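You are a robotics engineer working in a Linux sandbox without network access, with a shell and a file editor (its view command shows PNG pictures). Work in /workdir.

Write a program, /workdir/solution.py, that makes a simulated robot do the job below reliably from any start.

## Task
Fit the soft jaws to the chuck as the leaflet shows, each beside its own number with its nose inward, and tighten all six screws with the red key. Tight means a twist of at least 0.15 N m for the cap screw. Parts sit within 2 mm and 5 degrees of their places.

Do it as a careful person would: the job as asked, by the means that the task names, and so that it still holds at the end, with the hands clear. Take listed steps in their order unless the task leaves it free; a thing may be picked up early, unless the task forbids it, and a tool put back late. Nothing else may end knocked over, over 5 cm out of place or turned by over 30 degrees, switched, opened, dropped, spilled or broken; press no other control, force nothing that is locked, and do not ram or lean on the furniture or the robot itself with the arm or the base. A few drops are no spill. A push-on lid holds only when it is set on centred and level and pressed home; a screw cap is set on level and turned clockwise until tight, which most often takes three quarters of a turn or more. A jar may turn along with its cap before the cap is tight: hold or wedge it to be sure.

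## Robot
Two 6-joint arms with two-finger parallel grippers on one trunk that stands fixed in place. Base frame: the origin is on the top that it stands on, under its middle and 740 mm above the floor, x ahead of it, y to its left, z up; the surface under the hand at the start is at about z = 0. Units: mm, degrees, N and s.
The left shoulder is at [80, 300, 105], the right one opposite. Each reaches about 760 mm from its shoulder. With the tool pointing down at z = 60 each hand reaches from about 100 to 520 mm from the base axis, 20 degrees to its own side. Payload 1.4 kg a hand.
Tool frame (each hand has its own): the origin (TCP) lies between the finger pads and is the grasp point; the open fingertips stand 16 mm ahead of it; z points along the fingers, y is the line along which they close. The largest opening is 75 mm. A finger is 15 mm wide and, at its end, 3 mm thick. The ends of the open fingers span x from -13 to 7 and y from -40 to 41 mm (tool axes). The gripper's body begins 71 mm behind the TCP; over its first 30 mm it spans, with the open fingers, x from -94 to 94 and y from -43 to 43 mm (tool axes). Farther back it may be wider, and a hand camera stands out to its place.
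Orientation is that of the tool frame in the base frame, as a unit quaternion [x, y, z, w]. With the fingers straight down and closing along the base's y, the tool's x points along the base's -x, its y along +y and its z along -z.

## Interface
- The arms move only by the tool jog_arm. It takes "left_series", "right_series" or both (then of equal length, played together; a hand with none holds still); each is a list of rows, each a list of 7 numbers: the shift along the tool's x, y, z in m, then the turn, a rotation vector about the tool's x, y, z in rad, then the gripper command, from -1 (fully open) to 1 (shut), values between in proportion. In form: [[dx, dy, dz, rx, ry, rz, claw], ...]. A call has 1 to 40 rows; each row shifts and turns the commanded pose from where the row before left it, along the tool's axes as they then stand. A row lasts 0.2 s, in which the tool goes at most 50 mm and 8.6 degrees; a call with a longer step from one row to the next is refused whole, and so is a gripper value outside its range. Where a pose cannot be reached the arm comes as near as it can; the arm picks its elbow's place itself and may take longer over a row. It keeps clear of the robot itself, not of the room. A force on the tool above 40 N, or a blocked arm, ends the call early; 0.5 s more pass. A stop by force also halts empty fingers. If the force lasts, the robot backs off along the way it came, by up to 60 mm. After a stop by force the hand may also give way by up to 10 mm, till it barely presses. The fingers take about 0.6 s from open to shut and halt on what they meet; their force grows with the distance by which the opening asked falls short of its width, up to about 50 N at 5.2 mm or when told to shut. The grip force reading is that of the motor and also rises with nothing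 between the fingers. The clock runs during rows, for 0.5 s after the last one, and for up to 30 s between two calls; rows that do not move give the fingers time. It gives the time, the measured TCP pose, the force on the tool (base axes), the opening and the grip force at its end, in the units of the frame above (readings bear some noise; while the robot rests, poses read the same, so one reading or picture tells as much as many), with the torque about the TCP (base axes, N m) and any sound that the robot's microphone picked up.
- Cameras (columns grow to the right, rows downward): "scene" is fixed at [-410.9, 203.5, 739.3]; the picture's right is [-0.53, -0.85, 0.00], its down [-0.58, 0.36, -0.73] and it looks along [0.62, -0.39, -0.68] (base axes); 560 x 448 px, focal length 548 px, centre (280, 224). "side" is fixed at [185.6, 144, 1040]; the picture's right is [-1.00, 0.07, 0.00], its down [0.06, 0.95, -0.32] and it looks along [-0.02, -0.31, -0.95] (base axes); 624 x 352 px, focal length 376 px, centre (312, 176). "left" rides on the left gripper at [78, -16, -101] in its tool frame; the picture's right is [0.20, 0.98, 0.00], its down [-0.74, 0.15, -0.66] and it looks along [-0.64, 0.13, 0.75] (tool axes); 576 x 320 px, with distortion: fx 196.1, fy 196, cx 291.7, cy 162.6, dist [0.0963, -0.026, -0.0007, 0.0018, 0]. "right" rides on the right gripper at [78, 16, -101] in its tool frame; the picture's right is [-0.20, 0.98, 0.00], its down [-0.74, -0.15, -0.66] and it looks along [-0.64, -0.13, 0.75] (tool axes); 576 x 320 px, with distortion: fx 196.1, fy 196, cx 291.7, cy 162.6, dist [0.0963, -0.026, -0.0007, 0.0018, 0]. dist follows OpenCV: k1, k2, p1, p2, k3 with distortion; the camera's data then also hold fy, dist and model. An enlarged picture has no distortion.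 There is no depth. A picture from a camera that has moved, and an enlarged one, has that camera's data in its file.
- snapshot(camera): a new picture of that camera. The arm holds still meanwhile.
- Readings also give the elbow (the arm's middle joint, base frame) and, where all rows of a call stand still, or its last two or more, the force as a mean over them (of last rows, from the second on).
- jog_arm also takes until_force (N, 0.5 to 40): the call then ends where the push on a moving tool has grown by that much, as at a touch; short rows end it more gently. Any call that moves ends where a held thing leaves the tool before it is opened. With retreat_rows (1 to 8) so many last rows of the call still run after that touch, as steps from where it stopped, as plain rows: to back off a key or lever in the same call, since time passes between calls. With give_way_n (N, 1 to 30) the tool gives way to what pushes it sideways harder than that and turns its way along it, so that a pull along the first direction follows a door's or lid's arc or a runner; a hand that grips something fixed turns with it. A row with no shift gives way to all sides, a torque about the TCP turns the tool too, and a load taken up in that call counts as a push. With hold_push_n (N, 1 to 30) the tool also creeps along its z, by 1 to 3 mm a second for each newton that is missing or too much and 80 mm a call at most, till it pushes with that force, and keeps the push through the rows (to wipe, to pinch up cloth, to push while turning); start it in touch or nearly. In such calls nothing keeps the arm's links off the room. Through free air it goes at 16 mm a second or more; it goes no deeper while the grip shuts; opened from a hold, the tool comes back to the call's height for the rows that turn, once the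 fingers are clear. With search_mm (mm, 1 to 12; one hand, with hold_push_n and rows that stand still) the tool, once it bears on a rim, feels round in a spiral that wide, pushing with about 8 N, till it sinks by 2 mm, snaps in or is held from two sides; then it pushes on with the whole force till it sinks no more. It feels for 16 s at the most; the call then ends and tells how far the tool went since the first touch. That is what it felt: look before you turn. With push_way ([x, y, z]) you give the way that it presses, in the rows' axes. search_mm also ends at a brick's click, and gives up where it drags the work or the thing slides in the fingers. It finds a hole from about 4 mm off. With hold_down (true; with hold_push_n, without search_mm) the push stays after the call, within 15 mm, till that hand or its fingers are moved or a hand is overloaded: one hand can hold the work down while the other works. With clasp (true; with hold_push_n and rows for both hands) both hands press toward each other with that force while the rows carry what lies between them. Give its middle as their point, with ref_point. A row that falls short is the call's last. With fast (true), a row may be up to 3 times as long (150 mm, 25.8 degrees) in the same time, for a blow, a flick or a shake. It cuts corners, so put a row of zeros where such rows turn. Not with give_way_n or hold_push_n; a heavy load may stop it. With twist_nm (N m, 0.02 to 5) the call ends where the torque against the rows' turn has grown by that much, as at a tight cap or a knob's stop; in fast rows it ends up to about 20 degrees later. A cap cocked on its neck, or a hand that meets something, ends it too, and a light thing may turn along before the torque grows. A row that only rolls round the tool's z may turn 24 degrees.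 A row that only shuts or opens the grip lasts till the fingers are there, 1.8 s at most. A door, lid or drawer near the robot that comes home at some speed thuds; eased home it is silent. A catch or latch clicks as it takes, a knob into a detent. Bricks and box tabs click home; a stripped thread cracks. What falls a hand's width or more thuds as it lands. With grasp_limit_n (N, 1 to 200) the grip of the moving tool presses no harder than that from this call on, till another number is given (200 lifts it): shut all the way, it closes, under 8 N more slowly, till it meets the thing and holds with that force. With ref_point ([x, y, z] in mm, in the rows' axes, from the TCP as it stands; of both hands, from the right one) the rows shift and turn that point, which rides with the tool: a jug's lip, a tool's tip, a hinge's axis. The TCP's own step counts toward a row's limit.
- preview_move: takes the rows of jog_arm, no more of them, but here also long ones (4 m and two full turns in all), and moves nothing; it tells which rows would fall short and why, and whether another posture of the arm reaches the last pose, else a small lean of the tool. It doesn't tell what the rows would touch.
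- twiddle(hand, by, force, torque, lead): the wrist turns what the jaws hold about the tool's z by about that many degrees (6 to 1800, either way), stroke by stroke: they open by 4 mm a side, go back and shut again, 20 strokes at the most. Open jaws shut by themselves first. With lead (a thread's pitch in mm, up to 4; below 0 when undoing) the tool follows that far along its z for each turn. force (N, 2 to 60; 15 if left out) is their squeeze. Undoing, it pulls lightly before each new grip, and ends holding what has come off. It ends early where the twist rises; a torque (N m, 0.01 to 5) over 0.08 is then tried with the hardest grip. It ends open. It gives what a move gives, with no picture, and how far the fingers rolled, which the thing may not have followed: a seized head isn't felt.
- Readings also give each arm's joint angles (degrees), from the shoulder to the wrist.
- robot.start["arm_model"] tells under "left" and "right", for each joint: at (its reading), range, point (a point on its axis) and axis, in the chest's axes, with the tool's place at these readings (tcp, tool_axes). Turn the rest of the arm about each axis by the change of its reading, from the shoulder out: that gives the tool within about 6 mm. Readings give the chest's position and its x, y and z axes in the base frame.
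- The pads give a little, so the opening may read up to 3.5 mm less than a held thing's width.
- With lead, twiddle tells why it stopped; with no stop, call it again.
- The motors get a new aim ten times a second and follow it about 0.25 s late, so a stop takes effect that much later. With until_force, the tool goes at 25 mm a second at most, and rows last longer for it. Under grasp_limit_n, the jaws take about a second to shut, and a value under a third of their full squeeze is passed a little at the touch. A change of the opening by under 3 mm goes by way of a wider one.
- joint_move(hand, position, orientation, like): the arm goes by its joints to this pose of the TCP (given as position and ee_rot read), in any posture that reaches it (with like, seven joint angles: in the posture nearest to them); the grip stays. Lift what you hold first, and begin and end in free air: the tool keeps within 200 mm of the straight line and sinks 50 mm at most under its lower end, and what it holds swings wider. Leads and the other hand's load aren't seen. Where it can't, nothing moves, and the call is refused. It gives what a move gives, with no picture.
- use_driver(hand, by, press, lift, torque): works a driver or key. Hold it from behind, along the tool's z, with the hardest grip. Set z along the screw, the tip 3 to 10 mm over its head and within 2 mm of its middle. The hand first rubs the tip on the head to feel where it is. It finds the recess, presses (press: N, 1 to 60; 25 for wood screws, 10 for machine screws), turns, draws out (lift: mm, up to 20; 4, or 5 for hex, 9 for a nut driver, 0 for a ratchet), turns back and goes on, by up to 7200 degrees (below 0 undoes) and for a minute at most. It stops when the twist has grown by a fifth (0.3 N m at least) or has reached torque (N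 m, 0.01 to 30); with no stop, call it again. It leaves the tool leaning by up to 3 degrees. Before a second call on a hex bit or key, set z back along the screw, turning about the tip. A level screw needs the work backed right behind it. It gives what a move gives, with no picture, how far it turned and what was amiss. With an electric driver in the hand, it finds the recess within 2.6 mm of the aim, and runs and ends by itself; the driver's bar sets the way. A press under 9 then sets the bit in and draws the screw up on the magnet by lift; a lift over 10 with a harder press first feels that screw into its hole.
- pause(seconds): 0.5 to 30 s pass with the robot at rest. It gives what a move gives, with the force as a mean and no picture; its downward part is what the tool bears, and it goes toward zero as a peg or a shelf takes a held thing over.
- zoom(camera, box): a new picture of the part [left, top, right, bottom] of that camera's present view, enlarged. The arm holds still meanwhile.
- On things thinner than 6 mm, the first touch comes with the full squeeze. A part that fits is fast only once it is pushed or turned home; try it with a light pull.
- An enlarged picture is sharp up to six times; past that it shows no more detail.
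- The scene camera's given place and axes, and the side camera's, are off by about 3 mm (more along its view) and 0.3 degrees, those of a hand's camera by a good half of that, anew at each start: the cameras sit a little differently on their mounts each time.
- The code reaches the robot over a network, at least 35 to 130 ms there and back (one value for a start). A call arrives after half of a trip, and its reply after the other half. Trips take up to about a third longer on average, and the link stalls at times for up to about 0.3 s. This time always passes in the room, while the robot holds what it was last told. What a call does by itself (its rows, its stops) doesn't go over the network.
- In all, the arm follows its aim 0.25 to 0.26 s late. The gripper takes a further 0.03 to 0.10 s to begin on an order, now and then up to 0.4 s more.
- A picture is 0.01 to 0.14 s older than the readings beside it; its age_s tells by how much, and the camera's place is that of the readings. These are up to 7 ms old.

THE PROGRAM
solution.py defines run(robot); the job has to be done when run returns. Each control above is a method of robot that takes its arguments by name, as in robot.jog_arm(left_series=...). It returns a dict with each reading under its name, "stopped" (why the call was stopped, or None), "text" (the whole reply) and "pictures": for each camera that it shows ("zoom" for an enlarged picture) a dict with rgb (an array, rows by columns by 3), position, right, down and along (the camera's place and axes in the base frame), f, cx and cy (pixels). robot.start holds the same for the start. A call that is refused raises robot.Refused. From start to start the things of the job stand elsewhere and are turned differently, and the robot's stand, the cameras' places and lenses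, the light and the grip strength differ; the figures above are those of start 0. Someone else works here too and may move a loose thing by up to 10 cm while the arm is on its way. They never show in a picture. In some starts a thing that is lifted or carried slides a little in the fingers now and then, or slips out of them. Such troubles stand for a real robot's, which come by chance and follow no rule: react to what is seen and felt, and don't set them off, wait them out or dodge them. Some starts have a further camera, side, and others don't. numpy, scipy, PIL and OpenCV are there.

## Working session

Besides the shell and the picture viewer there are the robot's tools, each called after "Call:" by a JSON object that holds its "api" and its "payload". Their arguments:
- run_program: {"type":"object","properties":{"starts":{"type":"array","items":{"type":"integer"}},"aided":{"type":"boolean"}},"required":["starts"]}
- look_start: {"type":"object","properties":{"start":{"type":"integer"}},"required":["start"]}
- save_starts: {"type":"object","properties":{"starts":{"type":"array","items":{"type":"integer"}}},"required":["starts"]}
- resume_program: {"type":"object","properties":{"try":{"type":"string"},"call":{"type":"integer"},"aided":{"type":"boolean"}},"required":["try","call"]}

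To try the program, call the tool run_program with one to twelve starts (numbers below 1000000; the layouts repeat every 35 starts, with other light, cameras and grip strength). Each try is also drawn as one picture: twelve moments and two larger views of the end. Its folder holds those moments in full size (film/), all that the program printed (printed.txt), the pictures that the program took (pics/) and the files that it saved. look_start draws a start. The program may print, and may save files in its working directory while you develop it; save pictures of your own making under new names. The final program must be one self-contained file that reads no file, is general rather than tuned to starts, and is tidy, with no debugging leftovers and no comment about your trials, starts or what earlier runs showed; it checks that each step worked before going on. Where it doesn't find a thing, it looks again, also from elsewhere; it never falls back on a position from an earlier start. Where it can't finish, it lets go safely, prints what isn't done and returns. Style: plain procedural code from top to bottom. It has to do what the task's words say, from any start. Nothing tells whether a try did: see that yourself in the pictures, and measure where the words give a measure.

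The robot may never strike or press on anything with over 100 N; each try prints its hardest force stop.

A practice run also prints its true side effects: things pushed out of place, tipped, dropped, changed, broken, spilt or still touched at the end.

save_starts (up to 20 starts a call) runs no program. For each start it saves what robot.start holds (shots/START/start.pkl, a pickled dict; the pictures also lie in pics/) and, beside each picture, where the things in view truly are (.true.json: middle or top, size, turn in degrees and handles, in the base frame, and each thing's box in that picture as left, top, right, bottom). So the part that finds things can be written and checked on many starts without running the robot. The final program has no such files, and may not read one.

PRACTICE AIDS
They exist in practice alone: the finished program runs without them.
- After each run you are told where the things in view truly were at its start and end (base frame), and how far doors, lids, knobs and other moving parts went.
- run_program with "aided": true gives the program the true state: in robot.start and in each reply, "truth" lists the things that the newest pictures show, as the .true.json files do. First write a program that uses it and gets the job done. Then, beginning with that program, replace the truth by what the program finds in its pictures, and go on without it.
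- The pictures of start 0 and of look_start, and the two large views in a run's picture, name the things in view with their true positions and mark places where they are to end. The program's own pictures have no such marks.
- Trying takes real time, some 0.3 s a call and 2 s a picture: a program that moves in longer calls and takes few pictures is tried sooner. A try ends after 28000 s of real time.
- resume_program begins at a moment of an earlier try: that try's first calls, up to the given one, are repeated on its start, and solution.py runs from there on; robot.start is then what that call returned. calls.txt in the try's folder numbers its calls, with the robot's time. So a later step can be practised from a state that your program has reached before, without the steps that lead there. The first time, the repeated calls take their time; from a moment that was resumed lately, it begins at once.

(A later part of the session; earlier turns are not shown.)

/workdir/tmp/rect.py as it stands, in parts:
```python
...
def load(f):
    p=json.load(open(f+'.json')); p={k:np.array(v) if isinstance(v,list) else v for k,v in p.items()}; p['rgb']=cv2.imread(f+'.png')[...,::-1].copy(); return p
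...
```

```bash
cd /workdir; cat > tmp/fr.py <<'E'
import pickle,numpy as np,glob
np.set_printoptions(precision=2,suppress=True,linewidth=220)
q0,log=pickle.load(open(sorted(glob.glob('runs/*/log.pkl'))[-1],'rb'))
for tag in('hold','ramp'):
    L=[l for l in log if l[0]==tag]
    print(tag); 
    for j in range(6): print(' '.join('%d'%round(100*(l[2][j]-q0[j])) for l in L))
    print('aim',' '.join('%d'%round(100*(l[1][0]-q0[0])) for l in L))
for tag in('back1','back8','dith'):
    E=np.array([(l[2]-l[1])*np.sign(p[1]-l[1]) for p,l in zip(log,log[1:]) if l[0]==tag]); F=np.array([(l[2]-l[1]) for l in log if l[0]==tag])
    print(tag,'lag',E.mean(0),'sd',E.std(0),'| plain mean',F.mean(0),'sd',F.std(0))
E
python3 tmp/fr.py
```

```text
hold
-19 -19 -19 -17 -17
18 16 16 16 16
-27 -25 -25 -25 -25
28 28 28 28 28
24 25 25 25 25
18 19 19 20 20
aim 0 0 0 0 0
ramp
-12 -15 -16 1 12 32 34 37 42 43 47 50 52 50 65 94 86 88 88 94 93 97 119 131 128 128 128 123 111 107 108 100 105 101 103 94 94 97 77 62 49 50 64 50 55 66 28 26 32 28
21 9 11 4 8 0 0 11 21 33 31 36 49 49 45 39 74 72 69 93 95 96 106 99 96 102 102 111 107 107 101 102 103 95 100 93 98 108 83 87 75 83 80 57 63 58 28 30 34 27
-25 11 10 52 51 63 65 52 42 57 61 62 73 71 90 101 96 95 107 97 97 111 99 113 142 133 138 107 108 108 101 100 99 102 92 102 77 64 65 61 47 38 38 50 17 29 35 31 13 16
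25 13 15 -12 -4 14 12 24 37 47 44 49 59 62 59 47 78 80 71 118 116 111 132 125 123 127 123 146 135 135 114 114 115 109 113 100 96 109 87 89 71 71 63 50 77 59 27 29 29 21
14 2 3 23 26 60 61 37 41 44 46 48 37 36 45 99 85 86 86 94 93 95 128 131 117 120 120 118 105 104 100 99 99 99 111 96 94 95 75 68 65 65 69 62 62 64 37 36 37 45
16 16 16 28 25 38 39 33 38 39 42 44 34 33 47 99 80 82 82 86 86 88 102 102 89 101 101 97 110 106 98 102 96 104 103 99 99 100 98 84 49 50 53 51 45 44 38 37 41 36
aim 5 10 15 20 25 30 35 40 45 50 55 60 65 70 75 80 85 90 95 100 105 110 115 120 125 120 115 110 105 100 95 90 85 80 75 70 65 60 55 50 45 40 35 30 25 20 15 10 5 0
back1 lag [0.19 0.37 0.32 0.33 0.2  0.27] sd [0.21 0.16 0.35 0.3  0.22 0.14] | plain mean [ 0.13  0.01  0.17 -0.23  0.1   0.17] sd [0.25 0.41 0.44 0.38 0.28 0.26]
back8 lag [0.17 0.26 0.28 0.26 0.12 0.25] sd [0.2  0.21 0.2  0.21 0.18 0.23] | plain mean [ 0.13  0.15  0.09 -0.15  0.04  0.21] sd [0.23 0.29 0.33 0.3  0.21 0.27]
dith lag [-0.07 -0.01  0.14  0.    0.05  0.03] sd [0.19 0.15 0.34 0.18 0.26 0.2 ] | plain mean [ 0.13 -0.03  0.35 -0.14  0.2   0.11] sd [0.16 0.15 0.13 0.12 0.16 0.17]
```

```bash
cd /workdir; ls; ls dev tmp runs; wc -l dev/*.py; cat dev/m1.py
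```

```text
dev
pics
runs
shots
solution.py
start0
tmp
dev:
__pycache__
ba.py
base.py
dbg.py
kin.py
m1.py
m2.py
vis.py

runs:
002_start1
004_start3
005_start3
006_start5
007_start5
008_start5
009_start5
010_start2

tmp:
a.jpg
b.jpg
cal.py
cal2.py
cal3.py
cal5.pkl
cal5b.pkl
fr.py
grip.py
jm.py
k1.py
k2.py
mont.py
mount.py
rect.py
scene_0.jpg
scene_1.jpg
scene_2.jpg
scene_3.jpg
sheet.py
side_0.jpg
side_1.jpg
side_2.jpg
side_3.jpg
sm.py
tab.py
tri.py
v.py
   25 dev/ba.py
   58 dev/base.py
   37 dev/dbg.py
   38 dev/kin.py
  249 dev/m1.py
  239 dev/m2.py
  101 dev/vis.py
  747 total
import cv2
import numpy as np
from types import SimpleNamespace as Bag
from scipy.optimize import least_squares
from scipy.spatial.transform import Rotation

# ---------------------------------------------------------------- geometry

DEG = np.pi / 180
UP = np.array([0., 0., 1.])
DOWNWARD = np.diag([-1., 1., -1.])


def turn(vector):
    return cv2.Rodrigues(np.asarray(vector, float))[0]


def turn_of(R):
    return Rotation.from_matrix(R).as_rotvec()


def spin(axis, angle):
    """Rotation matrices about a coordinate axis (0, 1, 2), for any array of angles in radians."""
    angle = np.asarray(angle, float)
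    i, j = (axis + 1) % 3, (axis + 2) % 3
    R = np.zeros(angle.shape + (3, 3))
    R[..., axis, axis] = 1
    R[..., i, i] = R[..., j, j] = np.cos(angle)
    R[..., j, i] = np.sin(angle)
    R[..., i, j] = -R[..., j, i]
    return R


def frame(p=(0, 0, 0), R=np.eye(3)):
    p, R = np.asarray(p, float), np.asarray(R, float)
    T = np.zeros(np.broadcast_shapes(p.shape[:-1], R.shape[:-2]) + (4, 4))
    T[..., :3, :3], T[..., :3, 3], T[..., 3, 3] = R, p, 1
    return T


def inverse(T):
    return np.linalg.inv(T)


def apply(T, points):
    return np.asarray(points, float) @ np.swapaxes(T[..., :3, :3], -1, -2) + (T[..., None, :3, 3] if T.ndim > 2 else T[:3, 3])


def nudge(v):
    return frame(v[:3], turn(v[3:]))


def between(A, B):
    D = inverse(A) @ B
    return np.r_[D[:3, 3], turn_of(D[:3, :3])]


def shifted(T, by):
    return frame(by) @ T


def flat(x, y, z, yaw):
    return frame((x, y, z), spin(2, yaw * DEG))


def yaw_of(T):
    return np.arctan2(T[1, 0], T[0, 0]) / DEG


def wrap(angle, period=360):
    return (angle + period / 2) % period - period / 2


def unit(v):
    return v / (np.linalg.norm(v, axis=-1, keepdims=True) + 1e-12)


def polar(radius, angle, z=0.):
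    return np.array([radius * np.cos(angle * DEG), radius * np.sin(angle * DEG), z])


def facing(yaw, tilt, lean=0.):
    """Tool axes: fingers down, tilted toward the heading (camera below them) and leant sideways."""
    return spin(2, np.asarray(yaw) * DEG) @ spin(1, -np.asarray(tilt) * DEG) @ DOWNWARD @ spin(0, np.asarray(lean) * DEG)


def grid(*axes):
    return [a.ravel().astype(float) for a in np.meshgrid(*axes, indexing="ij")]


# ---------------------------------------------------------------- the arm

LOW = np.array([-140, -86, 24, -86, -80, -116]) * DEG
HIGH = np.array([140, 110, 170, 86.5, 80, 116]) * DEG
SLACK = np.array([.22, .27, .27, .2, .27, .22]) * DEG


def read_pose(reading, hand):
    return frame(reading[hand + "_position"], Rotation.from_quat(reading[hand + "_ee_rot"]).as_matrix())


def make_arm(robot, hand):
    """Link lengths and camera mount from the robot's own description."""
    start = robot.start
    model, picture = start["arm_model"][hand], start["pictures"][hand]
    chest = np.array(start["chest position"], float)
    point, axis = np.array(model["point"], float), unit(np.array(model["axis"], float))
    axes = Rotation.from_matrix(np.array(model["tool_axes"]).T).as_matrix()
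    wrist = point[5] + axis[5] * ((point[6] - point[5]) @ axis[5])
    upper, fore = point[3] - point[1], point[4] - point[3]
    arm = Bag(robot=robot, hand=hand, base=point[0, :2], height=point[1, 2] + chest[2],
              offset=np.linalg.norm((point[1] - point[0])[:2]), upper=np.linalg.norm(upper), fore=np.linalg.norm(fore),
              crook=model["at"][3] * DEG - np.arctan2(np.cross(upper, fore) @ axis[3], upper @ fore),
              neck=np.linalg.norm(wrist - point[4]), tcp=axes.T @ (np.array(model["tcp"]) - wrist))
    tool = frame(start[hand + "_position"], axes)
    arm.lens = {k: picture[k] for k in ("f", "cx", "cy", "dist")}
    arm.size = picture["rgb"].shape[1::-1]
    arm.stated_mount = arm.mount = inverse(tool) @ camera_pose(picture)
    arm.bias, arm.sag = np.zeros(6), np.zeros(6)
    arm.claw, arm.held, arm.samples = -1., None, []
    take_reading(arm, start)
    arm.aim, arm.way = arm.q.copy(), np.zeros(6)
    return arm


def forward(arm, q, links=False):
    q = np.asarray(q, float)
    yaw = spin(2, q[..., 0])

    def link(pitch, length):
        return length * (yaw @ spin(1, pitch))[..., 2]
    pitch = q[..., 1] + q[..., 2] + q[..., 3] - np.pi
    shoulder = np.r_[arm.base, arm.height] + arm.offset * yaw[..., 0]
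    elbow = shoulder + link(q[..., 1], arm.upper)
    hinge = elbow + link(q[..., 1] + q[..., 2] - arm.crook, arm.fore)
    wrist = hinge - link(pitch, arm.neck)
    neck = yaw @ spin(1, pitch) @ DOWNWARD
    R = neck @ spin(0, q[..., 4]) @ spin(2, q[..., 5])
    T = frame(wrist + R @ arm.tcp, R)
    return (T, shoulder, elbow, hinge, wrist, neck) if links else T


def backward(arm, T):
    R = T[..., :3, :3]
    wrist = T[..., :3, 3] - R @ arm.tcp
    dx, dy = wrist[..., 0] - arm.base[0], wrist[..., 1] - arm.base[1]
    yaw = np.arctan2(dy, dx)
    M = spin(2, -yaw) @ R
    pitch = np.arctan2(-M[..., 0, 2], -M[..., 2, 2])
    r = np.hypot(dx, dy) - arm.offset + arm.neck * np.sin(pitch)
    z = wrist[..., 2] - arm.height + arm.neck * np.cos(pitch)
    bend = np.arccos(np.clip((r * r + z * z - arm.upper ** 2 - arm.fore ** 2) / (2 * arm.upper * arm.fore), -1, 1))
    shoulder = np.arctan2(r, z) - np.arctan2(arm.fore * np.sin(bend), arm.upper + arm.fore * np.cos(bend))
    elbow = bend + arm.crook
    return np.stack([yaw, shoulder, elbow, wrap(pitch + np.pi - shoulder - elbow, 2 * np.pi),
                     np.arcsin(np.clip(-M[..., 1, 2], -1, 1)), np.arctan2(M[..., 1, 0], M[..., 1, 1])], -1)


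def droop(arm, q):
    """Lever of the hand's weight about each joint, in units of 100 mm."""
    T, shoulder, elbow, hinge, wrist, neck = forward(arm, q, True)
    weight = wrist + 90 * T[..., :3, 2]

    def lever(point, axis):
        return -(np.cross(axis, weight - point))[..., 2] / 100
    zero = np.zeros(np.shape(q)[:-1])
    side = neck[..., 1]
    return np.stack([zero, lever(shoulder, side), lever(elbow, side), lever(hinge, side), lever(wrist, neck[..., 0]), zero], -1)


def true_pose(arm, q=None):
    q = arm.q if q is None else q
    return forward(arm, q + arm.bias + arm.sag * droop(arm, q))


def joints_for(arm, T):
    """The joint readings at which the tool truly stands at T."""
    q = backward(arm, T)
    return q - arm.bias - arm.sag * droop(arm, q)


def room(q):
    """Degrees left to the nearest joint limit."""
    return np.minimum(q - LOW, HIGH - q).min(-1) / DEG


def take_reading(arm, reading):
    arm.reading = reading
    arm.q = backward(arm, read_pose(reading, arm.hand))
    arm.gap = reading[arm.hand + "_finger_gap"]


def play(arm, aims, **options):
    """Send joint aims as rows of jog_arm. Returns why it stopped, or None."""
    path = [arm.aim]
    for q in aims:
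        n = 1
        while True:
            part = path[-1] + (q - path[-1]) * np.arange(n + 1)[:, None] / n
            T = forward(arm, part)
            D = inverse(T[:-1]) @ T[1:]
            if np.linalg.norm(D[:, :3, 3], axis=1).max() < 45 and np.linalg.norm(turn_of(D[:, :3, :3]), axis=1).max() < 8.3 * DEG:
                break
            n += 1
        path += list(part[1:])
    path = np.array(path)
    T = forward(arm, path)
    D = inverse(T[:-1]) @ T[1:]
    rows = np.c_[D[:, :3, 3] / 1000, turn_of(D[:, :3, :3]), np.full(len(D), arm.claw)].tolist()
    for k in range(0, len(rows), 40):
        reading = arm.robot.jog_arm(**{arm.hand + "_series": rows[k:k + 40]}, **options)
        take_reading(arm, reading)
        if reading["stopped"]:
            arm.aim, arm.way = arm.q.copy(), np.zeros(6)
            return reading["stopped"]
    for step in np.diff(path, axis=0):
        arm.way = np.clip(arm.way + step / SLACK, -1, 1)
    arm.aim = path[-1]
    return None


def camera_pose(picture):
    axes = np.c_[picture["right"], picture["down"], picture["along"]]
    return frame(picture["position"], Rotation.from_matrix(axes).as_matrix())


def lens_pixels(arm, X):
    """Pixels, in the hand camera's plain picture, of points given in its own frame."""
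    x = X[..., :2] / np.maximum(X[..., 2:], 1)
    r2 = np.minimum((x * x).sum(-1, keepdims=True), 3.5)
    k = arm.lens["dist"]
    return arm.lens["f"] * x * (1 + k[0] * r2 + k[1] * r2 * r2) + [arm.lens["cx"], arm.lens["cy"]]


def zoom_box(size, pixels, pad):
    size = np.array(size, float)
    low, high = np.clip(pixels.min(0) - pad, 0, size), np.clip(pixels.max(0) + pad, 0, size)
    half = size / 2 * np.clip(((high - low) / size).max(), 1 / 6, 1)
    middle = np.clip((low + high) / 2, half, size - half)
    return [int(round(v)) for v in np.r_[middle - half, middle + half]]


def look(arm, points=None, pad=8, box=None):
    """An enlarged picture of the hand camera that holds these points of the room."""
    pose = true_pose(arm) @ arm.mount
    if box is None:
        box = zoom_box(arm.size, lens_pixels(arm, apply(inverse(pose), points)), pad)
    picture = arm.robot.zoom(camera=arm.hand, box=box)["pictures"]["zoom"]
    return Bag(rgb=picture["rgb"], f=picture["f"], cx=picture["cx"], cy=picture["cy"], pose=pose, q=arm.q.copy(), gap=arm.gap)
```

```bash
cd /workdir; cat dev/m2.py; cat solution.py
```

```text
from m1 import *

# ---------------------------------------------------------------- fitting outlines to pictures
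# An outline is an array with a row per edge point: place, tangent, outward direction, the colour
# weights by which the inside exceeds the outside (zeros: any contrast), and the normal of its face.

DARK, LIGHT, ANY = (-.33, -.34, -.33), (.33, .34, .33), (0, 0, 0)
HUES = [(1, -.7, -.3), (.5, .5, -1), (-1, .2, .8)]


def edge_rows(places, tangents, outward, colour, face):
    places = np.atleast_2d(places)
    return np.hstack([np.broadcast_to(np.asarray(a, float), places.shape) for a in (places, tangents, outward, colour, face)])


def ring(middle, radius, colour, n=24, start=0, end=360, face=UP):
    a = (start + (end - start) * (np.arange(n) + .5) / n) * DEG
    out = np.c_[np.cos(a), np.sin(a), 0 * a]
    return edge_rows(np.array(middle) + radius * out, np.cross(UP, out), out, colour, face)


def segment(a, b, outward, colour, n=6, face=(0, 0, 0)):
    a, b = np.array(a, float), np.array(b, float)
    return edge_rows(a + (b - a) * (np.arange(n)[:, None] + 1) / (n + 1), unit(b - a), outward, colour, face)


def patch(middle, u, v, colour, n=6, sides=(0, 1, 2, 3)):
    """The border of a rectangle with half sides u and v; it faces along u x v."""
    middle, u, v = (np.array(a, float) for a in (middle, u, v))
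    borders = [(u, v), (v, u), (-u, v), (-v, u)]
    return np.vstack([segment(middle + o - t, middle + o + t, unit(o), colour, n, unit(np.cross(u, v))) for o, t in [borders[k] for k in sides]])


def barrel(eye, radius, low, high, colour, n=8):
    """The two silhouette lines of a cylinder about the z axis, seen from eye."""
    toward = np.arctan2(eye[1], eye[0]) / DEG
    half = np.arccos(min(1, radius / max(np.hypot(eye[0], eye[1]), 1e-6))) / DEG
    return np.vstack([segment(polar(radius, a, low), polar(radius, a, high), polar(1, a), colour, n) for a in (toward - half, toward + half)])


def pixels(picture, X):
    return picture.f * X[..., :2] / np.maximum(X[..., 2:], 10) + [picture.cx - .5, picture.cy - .5]


def project(picture, points):
    return pixels(picture, apply(inverse(picture.pose), points))


def rays(picture, u):
    u = np.asarray(u, float)
    d = np.concatenate([(u - [picture.cx - .5, picture.cy - .5]) / picture.f, np.ones(u.shape[:-1] + (1,))], -1)
    return unit(d @ picture.pose[:3, :3].T)


def at_height(picture, u, z):
    d, eye = rays(picture, u), picture.pose[:3, 3]
    return eye + d * (z - eye[2]) / np.minimum(d[..., 2:], -1e-3)


def sample(image, u):
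    grid_u = u.reshape(u.shape[0], -1, 2).astype("f4")
    return cv2.remap(image, grid_u[..., 0], grid_u[..., 1], cv2.INTER_LINEAR, borderMode=cv2.BORDER_REPLICATE).reshape(*u.shape[:-1], -1)


def in_sight(picture, X):
    """Which points of the camera's frame lie in the picture and are not behind the hand."""
    u = pixels(picture, X)
    h, w = picture.rgb.shape[:2]
    ok = (X[..., 2] > 20) & (u[..., 0] > 3) & (u[..., 0] < w - 4) & (u[..., 1] > 3) & (u[..., 1] < h - 4)
    ok[ok] = picture.hidden[u[ok][:, 1].astype(int), u[ok][:, 0].astype(int)] == 0
    return ok


def lay_outline(picture, T, outline):
    """The outline's points that the picture can show: rows, their numbers, pixels and outward normals."""
    C = inverse(picture.pose) @ T
    eye = inverse(C)[:3, 3]
    rows = outline(eye) if callable(outline) else outline
    X = apply(C, rows[:, :3])
    faced = (unit(eye - rows[:, :3]) * rows[:, 12:]).sum(1) >= .12 * np.abs(rows[:, 12:]).max(1)
    index = np.nonzero(faced & in_sight(picture, X))[0]
    rows, X = rows[index], X[index]
    u = pixels(picture, X)
    along, out = (pixels(picture, X + .05 * rows[:, k:k + 3] @ C[:3, :3].T) - u for k in (3, 6))
    normal = unit(along[:, ::-1] * [1, -1])
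    return rows, index, u, normal * np.where((normal * out).sum(1) < 0, -1, 1)[:, None]


def contrast(change, colour, share):
    return np.where(np.abs(colour).sum(1)[:, None] > 0, np.einsum("nkc,nc->nk", change, colour), share * np.linalg.norm(change, axis=2))


def blurred(picture, sigma):
    if sigma not in picture.blurs:
        picture.blurs[sigma] = cv2.GaussianBlur(picture.rgb.astype("f4"), (0, 0), sigma)
    return picture.blurs[sigma]


def find_edges(picture, u, normal, colour, reach):
    """Distance along each normal to the best edge within reach, and its strength."""
    s = np.arange(-int(reach * 2) - 3, int(reach * 2) + 4) / 2
    line, side = u[:, None] + s[None, :, None] * normal[:, None], 1.5 * (normal[:, ::-1] * [1, -1])[:, None]
    profile = sum(sample(blurred(picture, 1.), line + k * side) for k in (-1, 0, 1)) / 3
    g, s = contrast((profile[:, :-4] - profile[:, 4:]) / 2, colour, .58), s[2:-2]
    peak = (g[:, 1:-1] >= g[:, :-2]) & (g[:, 1:-1] > g[:, 2:])
    merit = np.sqrt(np.maximum(g[:, 1:-1], 0)) * (1 - .5 * (s[1:-1] / (reach + .5)) ** 2)
    k, i = np.argmax(np.where(peak, merit, -1), axis=1) + 1, np.arange(len(u))
    a, b, c, peak = g[i, k - 1], g[i, k], g[i, k + 1], peak[i, k - 1]
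    return s[k] + peak * .25 * (a - c) / np.minimum(a - 2 * b + c, -1e-6), b * peak


def edge_slopes(picture, T, places, targets, normal):
    """Pixel misses of outline points, and how they change with a small move of the thing."""
    C = inverse(picture.pose) @ T
    X = apply(C, places)
    g = (picture.f / X[:, 2:] * np.c_[normal, -(normal * X[:, :2]).sum(1) / X[:, 2]]) @ C[:3, :3]
    return ((targets - pixels(picture, X)) * normal).sum(1), np.c_[g, np.cross(places, g)]


def fit(pictures, prior, outline, spread, start=None, reaches=(9, 6, 4, 2.5, 2.5), weak=1.2):
    """The pose that lays the outline on the pictures' edges. spread: trust in the prior (mm, degrees)."""
    T = prior if start is None else start
    trust = np.diag(1 / np.r_[spread[:3], np.array(spread[3:]) * DEG] ** 2)
    for reach in reaches:
        found, shown = [], 0
        for picture in pictures:
            rows, index, u, normal = lay_outline(picture, T, outline)
            shown += len(rows)
            if len(rows):
                s, strength = find_edges(picture, u, normal, rows[:, 9:12], reach)
                k = strength > weak
                found.append((picture, rows[k, :3], (u + s[:, None] * normal)[k], normal[k], np.minimum(strength[k] / (4 * weak), 1), index[k]))
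        if sum(len(f[1]) for f in found) < 6:
            return Bag(pose=T, share=0., count=0, shown=shown, doubt=np.full(6, 99.), found=[])
        for k in range(4):
            H, b, misses = trust.copy(), -trust @ between(prior, T), []
            for picture, places, targets, normal, weight, _ in found:
                miss, J = edge_slopes(picture, T, places, targets, normal)
                weight = weight / (1 + (miss / (reach * (.4 if k else .8))) ** 2) ** 2
                H += J.T @ (J * weight[:, None])
                b += J.T @ (weight * miss)
                misses.append(miss)
            T = T @ nudge(np.linalg.solve(H, b))
    count = int((np.abs(np.concatenate(misses)) < 1.2).sum())
    return Bag(pose=T, share=count / shown, count=count, shown=shown, found=found, information=H,
               doubt=np.sqrt(np.diag(np.linalg.inv(H))) / [1, 1, 1, DEG, DEG, DEG])


def slide(picture, poses, outline, span, level=None):
    """Of these poses, each slid over the picture by up to span pixels, the best on its edges: (score, pose)."""
    sigma = max(1., round(span / 12))
    image = blurred(picture, sigma)
    slope = [cv2.Sobel(image, -1, 1 - k, k) * (sigma / 8) * (picture.hidden == 0)[..., None] for k in (0, 1)]
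    for g in slope:
        g[[0, -1]] = g[:, [0, -1]] = 0
    steps = np.arange(-np.ceil(span / sigma), np.ceil(span / sigma) + 1) * sigma
    shifts = np.c_[tuple(grid(steps, steps))]
    best, eye = (-1., poses[0]), picture.pose[:3, 3]
    open_view = Bag(**{**vars(picture), "hidden": np.zeros_like(picture.hidden)})
    for T in poses:
        rows, _, u, normal = lay_outline(open_view, T, outline)
        if len(rows) < 8:
            continue
        where = u[:, None] + shifts
        change = -sum(sample(slope[k], where) * normal[:, k, None, None] for k in (0, 1))
        score = np.tanh(contrast(change, rows[:, 9:12], .3) / 5).sum(0) / (len(rows) + 8)
        k = np.argmax(score)
        if score[k] > best[0]:
            middle = apply(T, rows[:, :3].mean(0))
            target = project(picture, middle) + shifts[k]
            moved = eye + rays(picture, target) * np.linalg.norm(middle - eye) if level is None else at_height(picture, target, middle[2])
            best = score[k], shifted(T, moved - middle)
    return best


def hand_shapes(gap):
    """Convex pieces of the hand, in the tool's frame."""
    finger = np.array([[6, 0, 17], [6, 3, 17], [-6, 0, 17], [-6, 3, 17], [7, 0, -50], [7, 23, -50], [-60, 0, -27], [-60, 16, -27], [-97, 0, -42], [-97, 23, -42], [-97, 23, -55], [-97, 0, -55]], float) + [0, gap / 2, 0]
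    wide = max(43, gap / 2 + 24)
    return [finger, finger * [1, -1, 1], np.c_[tuple(grid([-97, 8], [-wide, wide], [-76, -50]))]]


def cover(picture, points, margin=0, mask=None):
    """Mark the convex hull of these points as hidden."""
    mask = picture.hidden if mask is None else mask
    hull = cv2.convexHull(np.clip(project(picture, points), -8000, 8000).round().astype("i4"))
    cv2.fillConvexPoly(mask, hull, 1)
    if margin:
        cv2.polylines(mask, [hull], True, 1, 2 * int(margin) + 1)


def prepare(picture, mount=None):
    picture.blurs, picture.hidden = {}, np.zeros(picture.rgb.shape[:2], "u1")
    if mount is not None:
        for shape in hand_shapes(picture.gap):
            cover(picture, apply(picture.pose @ inverse(mount), shape), 2 + picture.f / 110)
    return picture


def drum(eye, radius, low, high, colour, n=8, ends=(1, 1), chamfer=0.):
    """The silhouette of a cylinder about the z axis, with its lower and upper end where asked."""
    toward = np.arctan2(eye[1], eye[0]) / DEG
    rows = [barrel(eye, radius, low, high, colour, n)]
    for z, wanted, near in ((low, ends[0], eye[2] > low), (high, ends[1], eye[2] < high)):
        if wanted:
            middle = toward + (0 if near else 180)
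            rows.append(ring((0, 0, z), radius - chamfer, colour, 10, middle - 75, middle + 75, (0, 0, 0)))
    return np.vstack(rows)


def unless_overlapped(rows, eye, inside):
    """Turn away the rows whose line of sight passes through another piece."""
    way = unit(rows[:, :3] - eye)
    crossed = inside(rows[:, None, :3] + np.arange(-45, 45, 1.5)[:, None] * way[:, None]).any(1)
    rows[crossed, 12:] = way[crossed]
    return rows


def in_drum(radius, low, high):
    return lambda P: (P[..., 0] ** 2 + P[..., 1] ** 2 < radius ** 2) & (P[..., 2] > low) & (P[..., 2] < high)


def rounded_box(eye, middle, half, radius, colour, counts):
    """The silhouette lines of a box with rounded edges."""
    core, rows = np.array(half, float) - radius, []
    for k in range(3):
        i, j, axis = (k + 1) % 3, (k + 2) % 3, np.eye(3)[k]
        for si, sj in zip(*grid((-1, 1), (-1, 1))):
            corner = np.zeros(3)
            corner[i], corner[j] = si * core[i], sj * core[j]
            view = (eye - middle - corner) * (1 - axis)
            out = unit(np.cross(axis, view))
            out *= np.sign(out[i] * si + out[j] * sj)
            lean = radius / np.linalg.norm(view)
            out = out * np.sqrt(1 - lean ** 2) + unit(view) * lean
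            on_rim = out[i] * si > -.02 and out[j] * sj > -.02
            place = middle + corner + radius * out
            rows.append(segment(place - axis * (core[k] + 1), place + axis * (core[k] + 1), out, colour, counts[k], (0, 0, 0) if on_rim else -unit(view)))
    return np.vstack(rows)
import sys,pickle,time; sys.path.insert(0,'/workdir/dev')
from m1 import *
np.set_printoptions(precision=2,suppress=True,linewidth=200)
def run(robot):
    A=make_arm(robot,'right'); log=[]
    play(A,[backward(A,frame([330,-330,160],facing(0,10)))])
    q0=backward(A,frame([400,-260,150],facing(20,30))); play(A,[q0])
    rng=np.random.default_rng(1)
    def do(tag,aims):
        play(A,aims); log.append((tag,A.aim/DEG,A.q/DEG,A.reading['right_ft_force'],A.reading['time']))
    for k in range(5): do('hold',[A.aim])
    for sg in (1,-1):
        for k in range(25): do('ramp',[A.aim+sg*.05*DEG])
    for k in range(12):
        do('far',[q0+rng.choice([-1,1],6)*1.5*DEG]); a=A.aim.copy(); do('back1',[q0])
        do('far',[a]); do('back8',list(a+(q0-a)*np.arange(1,9)[:,None]/8))
    for k in range(12):
        do('far',[q0+rng.normal(0,.5,6)*DEG]); do('dith',[q0+SLACK*a for a in (2,-1.8,1.6,-1.4,1.2,-1.,.8,-.6,0)])
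    pickle.dump((q0/DEG,log),open('log.pkl','wb'))
```

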